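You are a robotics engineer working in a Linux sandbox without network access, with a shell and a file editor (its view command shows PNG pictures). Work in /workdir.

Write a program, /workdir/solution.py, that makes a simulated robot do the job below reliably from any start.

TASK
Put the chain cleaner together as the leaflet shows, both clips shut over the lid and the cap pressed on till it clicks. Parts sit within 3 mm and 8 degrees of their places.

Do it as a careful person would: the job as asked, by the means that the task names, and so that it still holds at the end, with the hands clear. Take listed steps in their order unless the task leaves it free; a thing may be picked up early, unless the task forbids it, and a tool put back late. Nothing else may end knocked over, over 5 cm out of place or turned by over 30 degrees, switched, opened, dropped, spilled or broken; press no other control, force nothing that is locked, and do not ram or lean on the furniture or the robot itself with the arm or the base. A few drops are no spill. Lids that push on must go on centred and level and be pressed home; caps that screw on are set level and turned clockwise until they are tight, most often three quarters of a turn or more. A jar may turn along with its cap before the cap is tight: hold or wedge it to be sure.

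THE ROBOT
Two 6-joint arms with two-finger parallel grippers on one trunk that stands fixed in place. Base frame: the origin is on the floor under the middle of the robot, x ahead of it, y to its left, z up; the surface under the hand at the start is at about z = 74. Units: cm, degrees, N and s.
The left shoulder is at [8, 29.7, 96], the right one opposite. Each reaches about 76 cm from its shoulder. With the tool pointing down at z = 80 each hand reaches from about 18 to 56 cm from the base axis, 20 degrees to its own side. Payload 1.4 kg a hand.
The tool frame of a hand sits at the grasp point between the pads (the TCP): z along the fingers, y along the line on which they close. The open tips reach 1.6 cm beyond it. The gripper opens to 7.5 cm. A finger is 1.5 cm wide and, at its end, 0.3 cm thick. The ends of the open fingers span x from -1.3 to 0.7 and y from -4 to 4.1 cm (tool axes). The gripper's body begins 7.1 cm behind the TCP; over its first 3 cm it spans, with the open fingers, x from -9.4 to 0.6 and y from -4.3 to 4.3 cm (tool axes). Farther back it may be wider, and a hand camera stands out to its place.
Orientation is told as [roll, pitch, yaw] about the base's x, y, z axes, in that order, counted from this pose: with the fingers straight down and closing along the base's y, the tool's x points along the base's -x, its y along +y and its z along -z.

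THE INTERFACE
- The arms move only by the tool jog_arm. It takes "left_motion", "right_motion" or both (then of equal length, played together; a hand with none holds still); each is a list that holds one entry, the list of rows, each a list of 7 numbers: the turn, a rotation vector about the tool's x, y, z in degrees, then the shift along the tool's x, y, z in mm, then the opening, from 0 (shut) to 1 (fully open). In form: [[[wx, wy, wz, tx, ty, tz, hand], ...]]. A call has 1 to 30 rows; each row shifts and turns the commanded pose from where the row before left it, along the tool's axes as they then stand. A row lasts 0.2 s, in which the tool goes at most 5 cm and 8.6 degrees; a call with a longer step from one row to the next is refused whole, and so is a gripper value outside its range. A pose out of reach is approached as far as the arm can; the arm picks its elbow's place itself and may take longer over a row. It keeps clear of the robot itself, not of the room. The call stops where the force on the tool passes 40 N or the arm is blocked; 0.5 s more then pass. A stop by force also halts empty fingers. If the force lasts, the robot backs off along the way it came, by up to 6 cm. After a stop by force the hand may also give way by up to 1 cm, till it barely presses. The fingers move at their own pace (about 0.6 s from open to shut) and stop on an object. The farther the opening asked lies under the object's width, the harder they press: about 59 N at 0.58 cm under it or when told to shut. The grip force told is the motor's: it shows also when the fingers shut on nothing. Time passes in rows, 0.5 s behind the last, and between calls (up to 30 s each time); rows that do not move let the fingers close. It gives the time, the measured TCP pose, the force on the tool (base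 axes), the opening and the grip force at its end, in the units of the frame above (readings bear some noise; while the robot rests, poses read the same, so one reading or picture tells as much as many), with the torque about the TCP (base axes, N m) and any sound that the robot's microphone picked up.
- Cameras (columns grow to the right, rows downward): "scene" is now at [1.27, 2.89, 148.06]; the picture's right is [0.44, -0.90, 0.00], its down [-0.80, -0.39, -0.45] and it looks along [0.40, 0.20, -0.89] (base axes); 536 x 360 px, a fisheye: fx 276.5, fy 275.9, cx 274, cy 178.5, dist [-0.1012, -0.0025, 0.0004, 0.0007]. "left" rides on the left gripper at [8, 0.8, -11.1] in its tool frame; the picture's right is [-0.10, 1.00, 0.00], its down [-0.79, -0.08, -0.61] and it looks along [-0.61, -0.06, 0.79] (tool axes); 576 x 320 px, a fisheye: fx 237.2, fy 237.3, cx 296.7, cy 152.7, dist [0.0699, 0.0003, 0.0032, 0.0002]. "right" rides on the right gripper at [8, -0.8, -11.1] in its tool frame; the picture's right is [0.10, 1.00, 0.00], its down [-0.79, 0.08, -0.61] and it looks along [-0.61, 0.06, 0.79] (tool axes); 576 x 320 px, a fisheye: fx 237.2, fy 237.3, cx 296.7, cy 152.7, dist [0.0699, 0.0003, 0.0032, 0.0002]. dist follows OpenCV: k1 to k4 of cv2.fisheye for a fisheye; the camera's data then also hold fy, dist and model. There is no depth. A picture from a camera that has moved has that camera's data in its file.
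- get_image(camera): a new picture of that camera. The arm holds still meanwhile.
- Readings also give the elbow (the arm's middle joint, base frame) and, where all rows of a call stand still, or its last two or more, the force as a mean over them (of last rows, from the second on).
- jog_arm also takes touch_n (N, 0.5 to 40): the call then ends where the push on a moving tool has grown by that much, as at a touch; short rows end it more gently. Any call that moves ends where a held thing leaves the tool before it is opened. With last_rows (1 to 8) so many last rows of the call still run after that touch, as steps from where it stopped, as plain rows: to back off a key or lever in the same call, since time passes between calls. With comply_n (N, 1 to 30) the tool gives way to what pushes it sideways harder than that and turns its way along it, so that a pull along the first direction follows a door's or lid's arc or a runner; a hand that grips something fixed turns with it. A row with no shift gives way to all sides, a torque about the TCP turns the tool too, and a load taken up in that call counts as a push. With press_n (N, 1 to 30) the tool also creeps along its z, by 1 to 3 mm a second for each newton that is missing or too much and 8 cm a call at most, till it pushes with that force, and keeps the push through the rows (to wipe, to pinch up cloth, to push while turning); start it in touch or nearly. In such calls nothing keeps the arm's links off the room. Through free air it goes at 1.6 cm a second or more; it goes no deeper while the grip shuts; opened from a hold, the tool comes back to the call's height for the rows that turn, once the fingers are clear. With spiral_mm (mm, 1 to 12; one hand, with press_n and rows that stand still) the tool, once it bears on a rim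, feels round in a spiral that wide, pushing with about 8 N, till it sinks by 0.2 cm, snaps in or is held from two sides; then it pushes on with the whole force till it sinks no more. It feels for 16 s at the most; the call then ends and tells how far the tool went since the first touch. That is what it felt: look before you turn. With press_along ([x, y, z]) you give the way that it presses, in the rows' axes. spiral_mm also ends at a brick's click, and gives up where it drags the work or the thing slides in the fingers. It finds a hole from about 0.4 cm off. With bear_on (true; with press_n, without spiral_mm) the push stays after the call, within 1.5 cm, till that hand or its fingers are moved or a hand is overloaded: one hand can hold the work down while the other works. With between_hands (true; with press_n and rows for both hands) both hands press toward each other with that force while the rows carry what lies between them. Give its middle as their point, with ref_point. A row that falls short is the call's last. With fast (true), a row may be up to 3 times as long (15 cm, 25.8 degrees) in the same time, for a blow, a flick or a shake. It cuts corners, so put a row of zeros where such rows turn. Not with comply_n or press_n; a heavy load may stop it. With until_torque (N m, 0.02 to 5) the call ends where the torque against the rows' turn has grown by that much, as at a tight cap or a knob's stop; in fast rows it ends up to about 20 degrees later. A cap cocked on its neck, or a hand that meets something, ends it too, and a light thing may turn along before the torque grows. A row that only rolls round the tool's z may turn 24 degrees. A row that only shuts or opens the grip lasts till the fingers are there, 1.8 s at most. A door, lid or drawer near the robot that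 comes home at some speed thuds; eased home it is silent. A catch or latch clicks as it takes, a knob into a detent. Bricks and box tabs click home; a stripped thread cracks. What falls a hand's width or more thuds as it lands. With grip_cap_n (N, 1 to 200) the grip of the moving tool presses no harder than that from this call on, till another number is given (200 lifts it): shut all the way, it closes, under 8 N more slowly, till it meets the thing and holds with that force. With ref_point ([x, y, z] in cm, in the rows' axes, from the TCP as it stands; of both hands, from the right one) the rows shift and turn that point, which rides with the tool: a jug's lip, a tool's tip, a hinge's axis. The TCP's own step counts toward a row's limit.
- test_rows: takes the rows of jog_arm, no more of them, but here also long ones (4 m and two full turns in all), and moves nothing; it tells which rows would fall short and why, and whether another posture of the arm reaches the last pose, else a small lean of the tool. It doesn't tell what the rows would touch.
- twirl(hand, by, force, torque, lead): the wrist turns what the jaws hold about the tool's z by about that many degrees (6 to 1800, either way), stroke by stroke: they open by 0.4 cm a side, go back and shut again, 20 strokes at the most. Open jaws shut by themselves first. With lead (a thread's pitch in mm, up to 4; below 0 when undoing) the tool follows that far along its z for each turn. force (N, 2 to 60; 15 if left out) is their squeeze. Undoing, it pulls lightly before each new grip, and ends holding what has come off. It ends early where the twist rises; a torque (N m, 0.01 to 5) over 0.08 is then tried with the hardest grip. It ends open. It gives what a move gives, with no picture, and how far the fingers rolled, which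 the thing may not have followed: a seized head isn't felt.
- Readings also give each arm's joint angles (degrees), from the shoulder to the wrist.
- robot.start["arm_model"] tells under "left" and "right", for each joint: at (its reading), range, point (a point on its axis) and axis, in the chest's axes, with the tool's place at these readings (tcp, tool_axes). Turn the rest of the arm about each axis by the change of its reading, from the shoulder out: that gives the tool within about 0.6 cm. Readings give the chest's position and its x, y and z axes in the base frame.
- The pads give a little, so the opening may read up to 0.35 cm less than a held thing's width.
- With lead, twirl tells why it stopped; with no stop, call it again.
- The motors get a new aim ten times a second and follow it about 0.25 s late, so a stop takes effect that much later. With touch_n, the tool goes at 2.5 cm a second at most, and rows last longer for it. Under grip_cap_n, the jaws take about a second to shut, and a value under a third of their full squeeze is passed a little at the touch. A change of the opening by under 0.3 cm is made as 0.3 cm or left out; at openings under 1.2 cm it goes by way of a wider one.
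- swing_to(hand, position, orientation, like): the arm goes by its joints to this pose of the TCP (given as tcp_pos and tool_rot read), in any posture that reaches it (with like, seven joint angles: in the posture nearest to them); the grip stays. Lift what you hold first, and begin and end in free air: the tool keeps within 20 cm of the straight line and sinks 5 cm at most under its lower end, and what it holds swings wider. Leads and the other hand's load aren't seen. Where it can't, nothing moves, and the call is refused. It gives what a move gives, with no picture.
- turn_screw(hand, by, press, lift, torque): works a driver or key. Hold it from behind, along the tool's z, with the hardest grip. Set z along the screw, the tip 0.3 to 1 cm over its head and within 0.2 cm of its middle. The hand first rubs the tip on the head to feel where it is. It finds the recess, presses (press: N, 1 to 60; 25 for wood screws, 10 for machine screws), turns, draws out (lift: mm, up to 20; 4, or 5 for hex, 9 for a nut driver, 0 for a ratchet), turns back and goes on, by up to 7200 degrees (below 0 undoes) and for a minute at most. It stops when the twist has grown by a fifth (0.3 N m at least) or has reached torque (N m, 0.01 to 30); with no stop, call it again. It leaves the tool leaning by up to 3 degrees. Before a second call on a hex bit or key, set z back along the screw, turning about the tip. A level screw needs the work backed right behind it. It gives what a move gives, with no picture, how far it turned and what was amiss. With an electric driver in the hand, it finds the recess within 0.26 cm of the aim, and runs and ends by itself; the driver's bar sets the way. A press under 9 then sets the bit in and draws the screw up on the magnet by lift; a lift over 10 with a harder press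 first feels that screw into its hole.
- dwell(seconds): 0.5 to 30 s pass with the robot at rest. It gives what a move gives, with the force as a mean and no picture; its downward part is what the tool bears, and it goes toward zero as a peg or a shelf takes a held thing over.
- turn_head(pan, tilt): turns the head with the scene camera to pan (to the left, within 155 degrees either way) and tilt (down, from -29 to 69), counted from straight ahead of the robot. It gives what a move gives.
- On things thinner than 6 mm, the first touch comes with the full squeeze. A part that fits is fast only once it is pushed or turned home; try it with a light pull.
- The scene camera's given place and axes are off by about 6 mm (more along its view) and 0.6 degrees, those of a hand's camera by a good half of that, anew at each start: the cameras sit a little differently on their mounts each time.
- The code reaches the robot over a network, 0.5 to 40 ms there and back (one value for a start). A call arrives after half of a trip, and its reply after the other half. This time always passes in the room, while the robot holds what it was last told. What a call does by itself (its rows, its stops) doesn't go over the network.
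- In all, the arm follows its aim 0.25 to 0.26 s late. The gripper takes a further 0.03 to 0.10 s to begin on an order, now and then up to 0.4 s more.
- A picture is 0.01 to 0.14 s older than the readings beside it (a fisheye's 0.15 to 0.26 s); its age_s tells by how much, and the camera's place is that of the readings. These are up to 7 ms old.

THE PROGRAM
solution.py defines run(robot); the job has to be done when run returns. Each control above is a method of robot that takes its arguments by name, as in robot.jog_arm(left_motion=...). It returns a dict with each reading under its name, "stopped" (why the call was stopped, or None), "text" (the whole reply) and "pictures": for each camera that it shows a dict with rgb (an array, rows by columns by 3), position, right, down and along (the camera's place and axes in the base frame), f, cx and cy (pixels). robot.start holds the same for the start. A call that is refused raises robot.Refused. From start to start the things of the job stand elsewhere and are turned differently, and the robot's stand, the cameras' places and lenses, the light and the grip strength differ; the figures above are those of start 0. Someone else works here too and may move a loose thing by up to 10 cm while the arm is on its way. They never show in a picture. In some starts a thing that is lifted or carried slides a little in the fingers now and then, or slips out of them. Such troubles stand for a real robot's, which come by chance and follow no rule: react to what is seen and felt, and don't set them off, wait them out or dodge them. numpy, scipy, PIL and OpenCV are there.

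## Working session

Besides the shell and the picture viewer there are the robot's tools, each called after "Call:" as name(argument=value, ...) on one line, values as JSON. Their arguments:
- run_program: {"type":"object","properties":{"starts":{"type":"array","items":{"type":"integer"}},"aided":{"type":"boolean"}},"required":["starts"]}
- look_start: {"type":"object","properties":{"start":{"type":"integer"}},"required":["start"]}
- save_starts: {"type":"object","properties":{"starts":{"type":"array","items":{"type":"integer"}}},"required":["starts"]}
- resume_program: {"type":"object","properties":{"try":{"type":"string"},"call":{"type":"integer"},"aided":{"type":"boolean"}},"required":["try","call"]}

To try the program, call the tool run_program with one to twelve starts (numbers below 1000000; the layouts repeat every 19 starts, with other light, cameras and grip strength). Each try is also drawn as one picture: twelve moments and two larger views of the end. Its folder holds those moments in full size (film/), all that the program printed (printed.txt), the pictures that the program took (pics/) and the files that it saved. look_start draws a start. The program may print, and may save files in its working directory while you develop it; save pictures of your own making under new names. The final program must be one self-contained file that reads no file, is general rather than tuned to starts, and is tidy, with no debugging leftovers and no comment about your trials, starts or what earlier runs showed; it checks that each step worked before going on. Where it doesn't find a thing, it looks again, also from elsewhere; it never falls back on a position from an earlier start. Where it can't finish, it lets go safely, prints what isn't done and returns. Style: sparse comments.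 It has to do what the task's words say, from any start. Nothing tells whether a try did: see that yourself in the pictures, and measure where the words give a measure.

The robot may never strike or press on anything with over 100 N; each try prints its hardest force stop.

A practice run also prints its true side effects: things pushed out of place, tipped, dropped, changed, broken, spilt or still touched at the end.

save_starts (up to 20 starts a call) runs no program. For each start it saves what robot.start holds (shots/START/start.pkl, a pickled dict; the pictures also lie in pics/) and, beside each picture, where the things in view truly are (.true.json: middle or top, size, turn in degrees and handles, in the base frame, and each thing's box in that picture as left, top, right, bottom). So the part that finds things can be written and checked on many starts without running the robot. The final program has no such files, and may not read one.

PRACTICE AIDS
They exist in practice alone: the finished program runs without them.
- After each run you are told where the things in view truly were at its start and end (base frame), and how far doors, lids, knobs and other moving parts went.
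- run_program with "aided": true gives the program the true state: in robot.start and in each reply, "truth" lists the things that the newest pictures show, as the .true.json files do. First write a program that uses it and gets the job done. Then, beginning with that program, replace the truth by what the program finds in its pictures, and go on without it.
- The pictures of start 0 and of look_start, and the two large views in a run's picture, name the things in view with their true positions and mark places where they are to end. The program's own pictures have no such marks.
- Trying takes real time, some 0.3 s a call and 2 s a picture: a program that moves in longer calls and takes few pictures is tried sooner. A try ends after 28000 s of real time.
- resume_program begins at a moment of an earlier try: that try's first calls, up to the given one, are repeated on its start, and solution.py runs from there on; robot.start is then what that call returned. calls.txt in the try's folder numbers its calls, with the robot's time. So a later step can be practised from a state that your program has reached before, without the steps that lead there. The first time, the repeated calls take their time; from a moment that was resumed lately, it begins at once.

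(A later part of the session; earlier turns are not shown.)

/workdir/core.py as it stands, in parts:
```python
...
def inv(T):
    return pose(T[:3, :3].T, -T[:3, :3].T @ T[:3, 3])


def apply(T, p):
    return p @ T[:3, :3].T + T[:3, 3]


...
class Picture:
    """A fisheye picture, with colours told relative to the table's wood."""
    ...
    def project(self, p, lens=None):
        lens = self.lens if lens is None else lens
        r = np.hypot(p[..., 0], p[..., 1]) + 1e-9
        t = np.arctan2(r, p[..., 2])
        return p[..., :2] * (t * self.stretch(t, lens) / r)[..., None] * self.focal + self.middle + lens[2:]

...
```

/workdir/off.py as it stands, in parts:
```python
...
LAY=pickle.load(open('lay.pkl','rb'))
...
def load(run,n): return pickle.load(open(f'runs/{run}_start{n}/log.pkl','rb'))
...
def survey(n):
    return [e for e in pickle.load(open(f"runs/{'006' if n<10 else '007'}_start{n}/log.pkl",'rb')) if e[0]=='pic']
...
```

```bash
cd /workdir; grep -v 'identify\|view' runs/025_start0/log.txt | cut -c1-150;  export OMP_NUM_THREADS=1 OPENBLAS_NUM_THREADS=1 && python3 - <<'E'
from off import *
for e in load('025',0):
    if e[0]=='pic' and e[5]<630:
        print(e[5],e[1][0],[(t['name'][:5],t.get('angle',t.get('turned',None))) if 'clip' in t['name'] else (t['name'][:9],t['centre'],t['yaw'],t.get('tilt')) for t in e[4] if any(k in t['name'] for k in ('clip','cleaner'))])
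print([t for t in e[4] if 'clip' in t['name']] if e[0]=='pic' else '')
E
```

```text
  <checkpoint 549 clip>
      MOVED lid 0.2
      [554] l tub 0.93 lid 0.86 err [-6.  -3.8  0.1] -0.4
      [556] l tub 0.93 lid 0.72 err [-5.9 -3.8  0.1] -0.5
      [558] l tub 0.93 lid 0.68 err [-5.9 -3.8  0.1] -0.5
      [561] l tub 0.88 lid 0.89 err [-6.3 -4.   0.1] -0.4
      [562] r tub 0.85 lid 0.91 err [-4.6 -4.4  0. ] -0.4
      [564] l tub 0.87 lid 0.90 err [-4.5 -3.8  0. ] -0.3
      [565] r tub 0.86 lid 0.80 err [-4.4 -4.3  0. ] -0.3
      [567] l tub 0.68 lid 0.82 err [-4.7 -4.1  0. ] -0.1
      [568] r tub 0.86 lid 0.87 err [-4.3 -4.3 -0. ] -0.2
      [570] l tub 0.24 lid 0.64 err [-4.  -4.6  0. ] 0.1
      [571] r tub 0.87 lid 0.80 err [-4.3 -4.3 -0. ] -0.1
      [573] l tub 0.63 lid 0.68 err [-4.3 -4.  -0. ] 0.1
      [574] r tub 0.88 lid 0.87 err [-4.3 -4.2 -0. ] -0.1
      [576] r tub 0.84 lid 0.86 err [-4.2 -4.2 -0. ] -0.1
    CLIP 1 15 5.98 13.6 
    CLIP 1 25 5.96 21.1 
    CLIP 1 36 5.93 33.8 
    CLIP 1 48 5.91 46.4 
      [583] l tub 0.41 lid 0.98 err [-4.1 -4.5 -0. ] 0.3
      [584] r tub 0.85 lid 0.79 err [-4.5 -4.6 -0. ] 0.2
  <checkpoint 584 clip>
      route left -0.9 31 -6.9
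      [598] l tub 0.80 lid 0.92 err [-4.2 -4.2 -0. ] 0.3
      [600] l tub 0.84 lid 0.92 err [-4.2 -4.2 -0. ] 0.3
      [602] l tub 0.78 lid 0.92 err [-4.3 -4.2 -0. ] 0.3
      [605] l tub 0.82 lid 0.91 err [-3.7 -3.5 -0. ] 0.4
      [606] r
      [608] l tub 0.58 lid 0.92 err [-4.  -3.3 -0. ] 0.3
      [609] r
      [611] l tub 0.60 lid 0.85 err [-4.3 -3.  -0. ] 0.3
      [612] r
      [614] l tub 0.18 lid 0.99 err [-5.1 -3.5 -0. ] 0.4
      [615] r
      [617] l tub 0.31 lid 0.69 err [-4.6 -4.1 -0. ] 0.2
      [618] r
      [620] r
    CLIP -1 15 7.02 14.9 
    CLIP -1 25 6.99 22.4 
    CLIP -1 36 6.97 34.7 
    CLIP -1 48 6.97 46.6 
      [627] l tub 0.13 lid 0.97 err [-5.4 -3.9 -0. ] -0.0
      [628] r
STEP fit ('cap',) 0
  <checkpoint 628 >
      [630] l cap 0.93 tub 0.84 err [-4.2 -4.   0.5] 0.0
      [632] l cap 0.85 tub 0.87 err [-4.1 -4.1  0.5] 0.0
      [634] l cap 0.94 tub 0.84 err [-4.2 -4.1  0.5] 0.0
    took cap width 2.0 15.9
      [636] l cap 0.88 err [-4.2 -4.6 -0.7] 0.0
      [638] l cap 0.93 err [-4.1 -5.1 -0.7] 0.0
  <checkpoint 638 insert>
      [640] l cap 0.93 tub 0.53 rel.err [ 0.9 -1.2 -0.9] 0.0 true [-3.4 -1.6 42. ] y-15 t4
      MOVED lid 0.4
      [644] l cap 0.93 tub 0.55 lid 0.74 err [-5.  -4.  -1.1] 0.0
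      MOVED lid 0.43
      [645] r cap 0.87 tub 0.90 lid 0.86 err [-5.2 -4.1 -0.2] 0.0
      [647] l cap 0.90 tub 0.46 lid 0.95 err [-5.8 -4.2  0.3] 0.0
      [648] r cap 0.77 tub 0.90 lid 0.83 err [-5.9 -4.   0.5] 0.0
      [653] l cap 0.93 tub 0.39 lid 0.76 err [-5.9 -4.4  0.7] 0.0
      [654] r cap 0.75 tub 0.91 lid 0.85 err [-5.9 -4.3  0.7] 0.0
    HOP cap 0 0 [0. 0.] [-0.4  0.3 -5.7]
      [656] l cap 0.93 tub 0.39 lid 0.76 err [-5.5 -3.6  0.4] 0.0
      [657] r cap 0.73 tub 0.91 lid 0.86 err [-5.7 -3.5  0.5] 0.0
    IN? [-0.6 -0.1 -5.6]
    DOWN 0 0.31 3.51 [2.4, -1.0, -0.1]
      [659] l cap 0.93 tub 0.42 lid 0.76 err [-5.4 -4.4  0.6] 0.0
      [660] r cap 0.76 tub 0.91 lid 0.85 err [-5.4 -4.2  0.8] 0.0
    DOWN 1 0.23 3.42 [0.8, -1.4, 0.6]
      [662] l cap 0.93 tub 0.40 lid 0.69 err [-5.  -3.1  1. ] 0.0
      [663] r cap 0.62 tub 0.90 lid 0.66 err [-5.1 -3.3  1.1] 0.0
    DOWN 2 0.16 3.35 [1.1, 0.0, 2.1]
      [665] l cap 0.93 tub 0.43 lid 0.66 err [-4.9 -3.5  1.1] 0.0
      MOVED lid 0.38
      [666] r cap 0.76 tub 0.89 lid 0.93 err [-4.8 -3.5  1.2] 0.0
    DOWN 3 0.21 3.4 [2.5, -1.6, 4.5]
      [671] l cap 0.96 tub 0.52 rel.err [ 1.5 -2.6 -2. ] 0.2 true [-4.1  0.3  7. ] y-14 t4
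      [672] r cap 0.96 tub 0.91 rel.err [-0.3 -2.3  1. ] 0.0 true [-4.1  0.3  7. ] y-14 t4
    SEATED cap [-0.7  0.5  3.6] [-0.2 -0.5  0.4]
  <checkpoint 672 press>
      [675] l cap 0.94 tub 0.56 rel.err [-0.3 -2.3  1. ] 0.0 true [-4.1  0.3  7. ] y-14 t4
      [677] l cap 0.89 tub 0.49 rel.err [-0.3 -2.4  1. ] 0.0 true [-4.1  0.3  7. ] y-14 t4
      [678] r cap 0.93 tub 0.90 rel.err [-0.3 -2.4  1.1] 0.1 true [-4.1  0.3  7. ] y-14 t4
    PRESS 8 [-0.6, 0.6, 9.4] [-1.7 -0.3  1. ] 
   [682] jog_arm None heard: snap
    PRESS 15 [-1.4, 1.2, 20.3] [-1.2 -0.7  1.7] 
    PRESS 22 [-0.1, 0.2, 25.7] [-0.8  0.3  2.3] 
    PRESS 29 [-0.7, 0.8, 32.3] [ 2.5 -0.   6.6] 
    PRESS 34 [0.4, -0.4, 36.2] [ 2.7 -0.1  7.2] 
      [688] l cap 0.95 tub 0.57 rel.err [-1.2 -1.5  1.5] 0.1 true [-3.8 -0.7  6. ] y-15 t4
      [689] r cap 0.90 tub 0.90 rel.err [-0.9 -1.5  0.9] 0.1 true [-3.8 -0.7  6. ] y-15 t4
  <checkpoint 689 end>
554 l [('blue clea', [35.6, 18.7, 76.4], -20.0, 0), ('clear cle', [35.8, 19.9, 80.6], 160.0, 4), ('back ', None), ('front', None)]
556 l [('blue clea', [35.6, 18.7, 76.4], -20.0, 0), ('clear cle', [35.8, 19.9, 80.6], 160.0, 4), ('back ', None), ('front', None)]
558 l [('blue clea', [35.6, 18.7, 76.4], -20.0, 0), ('clear cle', [35.7, 19.9, 80.6], 160.0, 4), ('back ', None), ('front', None)]
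561 l [('blue clea', [35.6, 18.7, 76.4], -20.0, 0), ('clear cle', [35.7, 19.9, 80.6], 160.0, 4), ('back ', None), ('front', None)]
562 r [('blue clea', [35.6, 18.7, 76.4], -20.0, 0), ('clear cle', [35.7, 19.9, 80.6], 160.0, 4), ('back ', None), ('front', None)]
564 l [('blue clea', [35.6, 18.7, 76.4], -20.0, 0), ('clear cle', [35.7, 19.9, 80.6], 160.0, 4), ('back ', None), ('front', None)]
565 r [('blue clea', [35.6, 18.7, 76.4], -20.0, 0), ('clear cle', [35.7, 19.9, 80.6], 160.0, 4), ('back ', None), ('front', None)]
567 l [('blue clea', [35.6, 18.7, 76.4], -20.0, 0), ('clear cle', [35.7, 19.9, 80.6], 160.0, 4), ('back ', None), ('front', None)]
568 r [('blue clea', [35.6, 18.7, 76.4], -20.0, 0), ('clear cle', [35.7, 19.9, 80.6], 160.0, 4), ('back ', None), ('front', None)]
570 l [('blue clea', [35.6, 18.7, 76.4], -20.0, 0), ('clear cle', [35.7, 19.9, 80.6], 160.0, 4), ('back ', None), ('front', None)]
571 r [('blue clea', [35.6, 18.7, 76.4], -20.0, 0), ('clear cle', [35.7, 19.9, 80.6], 160.0, 4), ('back ', None), ('front', None)]
573 l [('blue clea', [35.6, 18.7, 76.4], -20.0, 0), ('clear cle', [35.7, 19.9, 80.6], 160.0, 4), ('back ', None), ('front', None)]
574 r [('blue clea', [35.6, 18.7, 76.4], -20.0, 0), ('clear cle', [35.7, 19.9, 80.6], 160.0, 4), ('back ', None), ('front', None)]
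576 r [('blue clea', [35.6, 18.7, 76.4], -20.0, 0), ('clear cle', [35.7, 19.9, 80.6], 160.0, 4), ('back ', None), ('front', None)]
583 l [('blue clea', [35.6, 18.7, 76.4], -20.0, 0), ('clear cle', [35.7, 19.8, 80.6], 160.0, 4), ('back ', None), ('front', None)]
584 r [('blue clea', [35.6, 18.7, 76.4], -20.0, 0), ('clear cle', [35.7, 19.8, 80.6], 160.0, 4), ('back ', None), ('front', None)]
598 l [('blue clea', [35.6, 18.7, 76.4], -20.0, 0), ('clear cle', [35.7, 19.8, 80.6], 160.0, 4), ('front', None), ('back ', None)]
600 l [('blue clea', [35.6, 18.7, 76.4], -20.0, 0), ('clear cle', [35.7, 19.8, 80.6], 160.0, 4), ('front', None), ('back ', None)]
602 l [('blue clea', [35.6, 18.7, 76.4], -20.0, 0), ('clear cle', [35.7, 19.8, 80.6], 160.0, 4), ('front', None), ('back ', None)]
605 l [('blue clea', [35.6, 18.7, 76.4], -20.0, 0), ('clear cle', [35.7, 19.8, 80.6], 161.0, 4), ('front', None), ('back ', None)]
606 r [('blue clea', [35.6, 18.7, 76.4], -20.0, 0), ('clear cle', [35.7, 19.8, 80.6], 161.0, 4), ('front', None), ('back ', None)]
608 l [('blue clea', [35.6, 18.7, 76.4], -20.0, 0), ('clear cle', [35.7, 19.8, 80.6], 161.0, 4), ('front', None), ('back ', None)]
609 r [('blue clea', [35.6, 18.7, 76.4], -20.0, 0), ('clear cle', [35.7, 19.8, 80.6], 161.0, 4), ('front', None), ('back ', None)]
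611 l [('blue clea', [35.6, 18.7, 76.4], -20.0, 0), ('clear cle', [35.7, 19.8, 80.6], 161.0, 4), ('front', None), ('back ', None)]
612 r [('blue clea', [35.6, 18.7, 76.4], -20.0, 0), ('clear cle', [35.7, 19.8, 80.6], 161.0, 4), ('front', None), ('back ', None)]
614 l [('blue clea', [35.6, 18.7, 76.4], -20.0, 0), ('clear cle', [35.7, 19.8, 80.6], 161.0, 4), ('front', None), ('back ', None)]
615 r [('blue clea', [35.6, 18.7, 76.4], -20.0, 0), ('clear cle', [35.7, 19.8, 80.6], 161.0, 4), ('front', None), ('back ', None)]
617 l [('blue clea', [35.6, 18.7, 76.4], -20.0, 0), ('clear cle', [35.7, 19.8, 80.6], 161.0, 4), ('back ', None), ('front', None)]
618 r [('blue clea', [35.6, 18.7, 76.4], -20.0, 0), ('clear cle', [35.7, 19.8, 80.6], 161.0, 4), ('back ', None), ('front', None)]
620 r [('blue clea', [35.6, 18.7, 76.4], -20.0, 0), ('clear cle', [35.7, 19.8, 80.6], 161.0, 4), ('back ', None), ('front', None)]
627 l [('blue clea', [35.6, 18.7, 76.4], -20.0, 0), ('clear cle', [35.7, 19.8, 80.5], 160.0, 4), ('back ', None), ('front', None)]
628 r [('blue clea', [35.6, 18.7, 76.4], -20.0, 0), ('clear cle', [35.7, 19.8, 80.5], 160.0, 4), ('back ', None), ('front', None)]
[{'name': 'front orange clip', 'centre': [35.8, 16.7, 78.7], 'handles': [[35.7, 16.6, 79.4]], 'moves': 'turns', 'axis': [0.94, -0.33, 0.0], 'pivot': [35.8, 16.9, 77.4], 'now': 11.1, 'shut_open': [0.0, 80.0]}, {'name': 'back orange clip', 'centre': [37.7, 22.1, 78.7], 'handles': [[37.7, 22.2, 79.4]], 'moves': 'turns', 'axis': [-0.94, 0.33, 0.0], 'pivot': [37.6, 22.0, 77.4], 'now': 4.9, 'shut_open': [0.0, 80.0]}]
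```

```bash
cd /workdir && export OMP_NUM_THREADS=1 OPENBLAS_NUM_THREADS=1 && python3 show.py 025 0 lid,tub,raw,+45 2 558 562 565 571 576 584 678 689; head -3 runs/025_start0/calls.txt | cut -c1-200; sed -n '548,556p' runs/025_start0/calls.txt | cut -c1-150;  tail -3 runs/024_start0/calls.txt | cut -c1-150
```

```text
1 3.8 s jog_arm
2 3.8 s get_image
3 9.4 s jog_arm
548 798.3 s get_image
549 799.1 s get_image
550 799.2 s test_rows
551 799.2 s test_rows
552 799.3 s test_rows
553 805.4 s jog_arm
554 805.4 s get_image
555 808.3 s jog_arm
556 808.4 s get_image
547 798.8 s jog_arm
548 798.8 s get_image
549 799.6 s get_image
```

View /workdir/tmp/s.png

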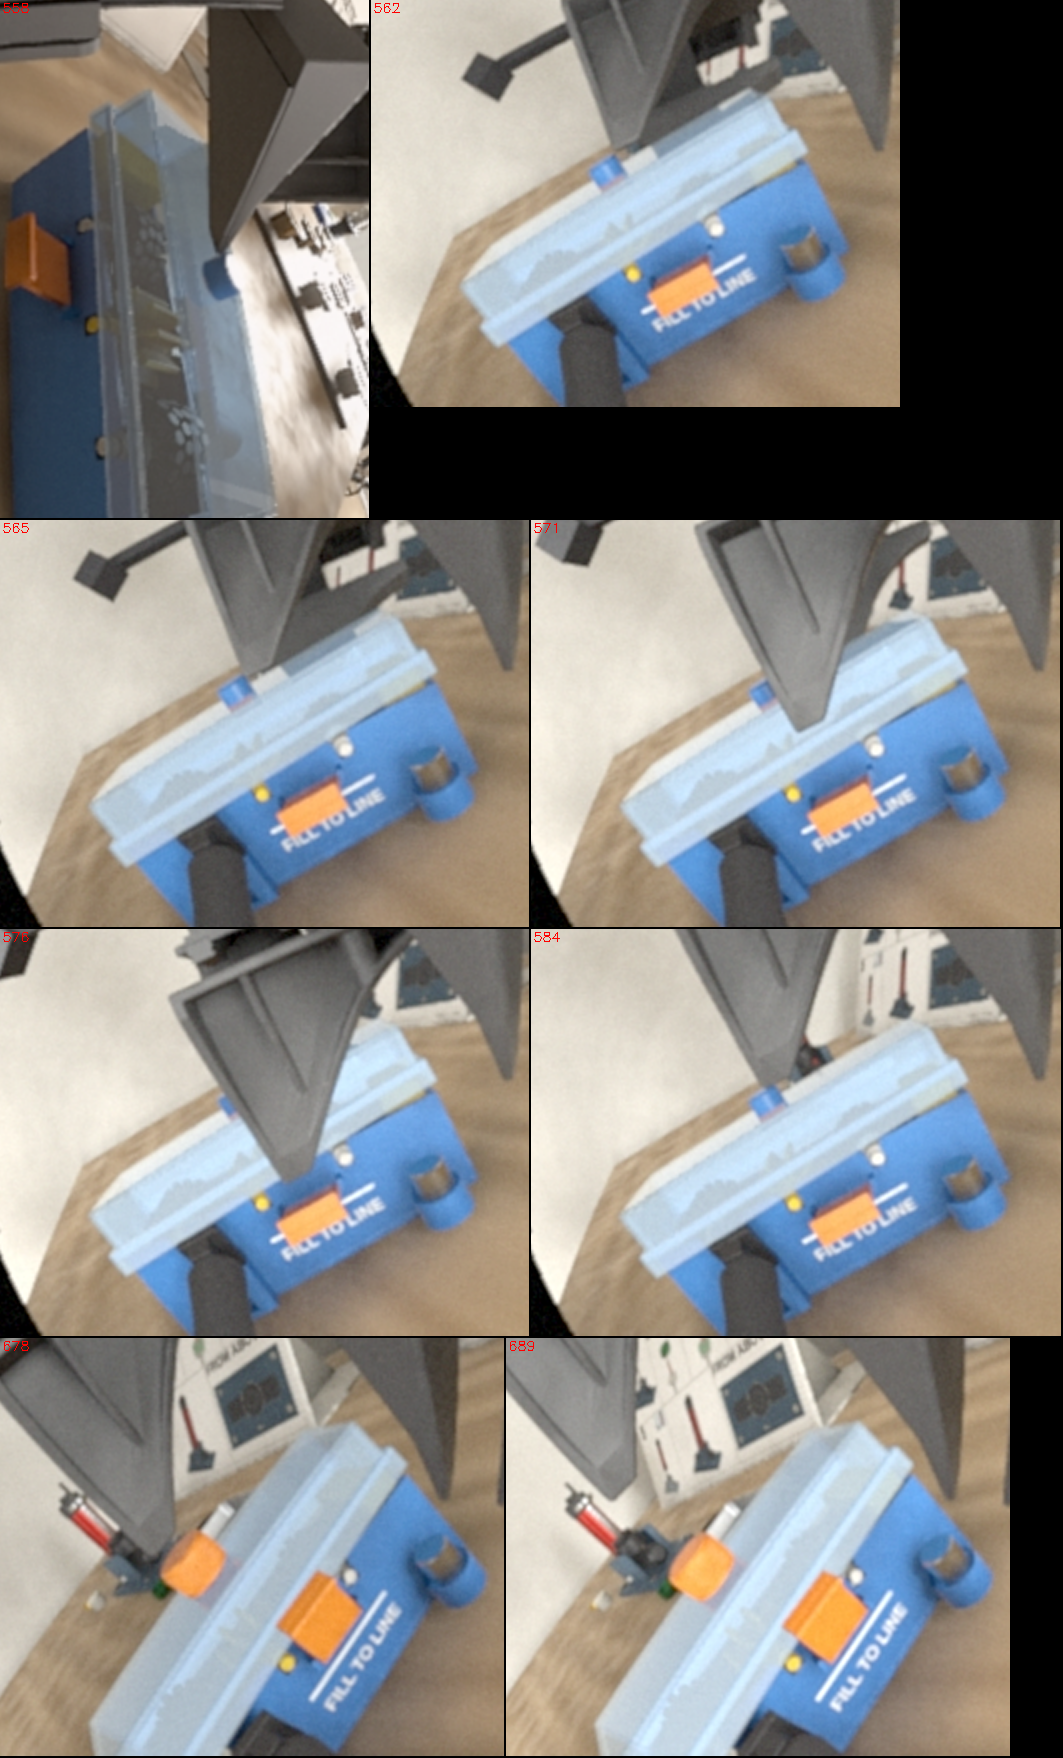

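```bash
cd /workdir && export OMP_NUM_THREADS=1 OPENBLAS_NUM_THREADS=1 && python3 - <<'E'
from off import *
import json,glob
for n in range(19):
    names=sorted(t['name'] for t in LAY[n] if any(k in t['name'] for k in ('cleaner','wheel','magnet','sponge','handle','filler')))
    sizes={t['name'][:8]:t['size'] for t in LAY[n] if any(k in t['name'] for k in ('cleaner','wheel','magnet','sponge','black handle','filler'))}
    print(n,len(names),[v for k,v in sorted(sizes.items())] if n in(0,7,13) else '', [ (t['centre'],t['yaw']) for t in LAY[n] if t['name']=='leaflet'][:1])
print(set(k for n in range(19) for t in LAY[n] for k in t))
E
```

```text
0 9 [[2.2, 8.9, 2.3], [15.0, 6.6, 4.8], [3.3, 4.4, 3.3], [15.6, 5.0, 3.7], [2.1, 2.1, 1.3], [3.3, 4.4, 3.3], [1.6, 1.6, 2.2], [2.0, 3.6, 5.4]] []
1 9  [([29.7, 72.9, 87.3], -45.0)]
2 8  []
3 9  []
4 9  []
5 9  []
6 9  []
7 8 [[2.2, 8.9, 2.3], [15.0, 6.6, 4.8], [3.3, 4.4, 3.3], [15.6, 5.0, 3.7], [3.3, 4.4, 3.3], [1.6, 1.6, 2.2], [2.0, 3.6, 5.4]] [([29.7, 72.9, 87.3], -45.0)]
8 9  []
9 9  []
10 9  [([29.7, 72.9, 87.3], -45.0)]
11 9  []
12 9  []
13 9 [[2.2, 8.9, 2.3], [15.0, 6.6, 4.8], [3.3, 4.4, 3.3], [15.6, 5.0, 3.7], [2.1, 2.1, 1.3], [3.3, 4.4, 3.3], [1.6, 1.6, 2.2], [2.0, 3.6, 5.4]] []
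14 9  []
15 8  []
16 9  [([29.7, 72.9, 87.3], -45.0)]
17 9  []
18 8  []
{'name', 'pivot', 'tilt', 'handles', 'centre', 'yaw', 'shut_open', 'foot_top_z', 'axis', 'moves', 'size', 'now'}
```

Call:
look_start(start=7)

```text
time: 0.0
left_tcp_pos: [30.69, 24.9, 99.05]
left_tool_rot: [-0.3, -0.3, -0.4]
left_ft_force: [-0.2, -0.1, -0.5]
left_torque: [-0.02, -0.02, 0.0]
left_gripper_width: 7.5
left_grasp_force: 0.1
left_joint angles: [9.9, 4.8, 0.0, 97.2, 77.7, 89.8, 9.4]
left_elbow: [10.09, 29.32, 122.31]
right_tcp_pos: [28.62, -41.49, 96.3]
right_tool_rot: [1.1, 1.5, -0.9]
right_ft_force: [0.2, 1.1, 0.8]
right_torque: [0.0, 0.03, 0.01]
right_gripper_width: 7.5
right_grasp_force: 0.0
right_joint angles: [-23.4, 6.6, 0.0, 101.8, 73.5, 89.6, -22.4]
right_elbow: [10.6, -31.99, 122.2]
chest position: [-0.01, -0.01, 96.0]
chest axes: [[1.0, 0.0002, 0.0], [-0.0002, 1.0, 0.0], [0.0, 0.0, 1.0]]
head pan, tilt: [-10.8, 62.0]
pictures: runs/026_start7/pics/000_scene.png, runs/026_start7/pics/000_right.png, runs/026_start7/pics/000_left.png
```

```bash
cd /workdir && python3 - <<'E'
from off import *
# leaflet crops from the saved scene pictures of several layouts
import json
ims=[]
for n in (0,3,7,12,16,18):
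    best=None
    for e in survey(n):
        if e[1]!='scene': continue
        t=[t for t in e[4] or [] if t['name']=='leaflet']
        d=e[2]; pic=Picture(d)
        for x in t:
            uv=pic.project(apply(inv(pic.given),np.array(x['centre'])))
            s=np.linalg.norm(uv-pic.middle)
            if best is None or s<best[0]: best=(s,d,uv)
    if best:
        s,d,uv=best; u,v=uv.astype(int); im=np.pad(d['rgb'][...,::-1],((80,80),(100,100),(0,0)))[v+80-55:v+80+55,u+100-75:u+100+75]
        ims.append(cv2.resize(im,None,fx=3,fy=3,interpolation=cv2.INTER_CUBIC))
print(len(ims))
while len(ims)%3: ims.append(ims[0]*0)
cv2.imwrite('tmp/s.png',np.vstack([np.hstack(ims[i:i+3]) for i in range(0,len(ims),3)]))
E
```

```text
2
```

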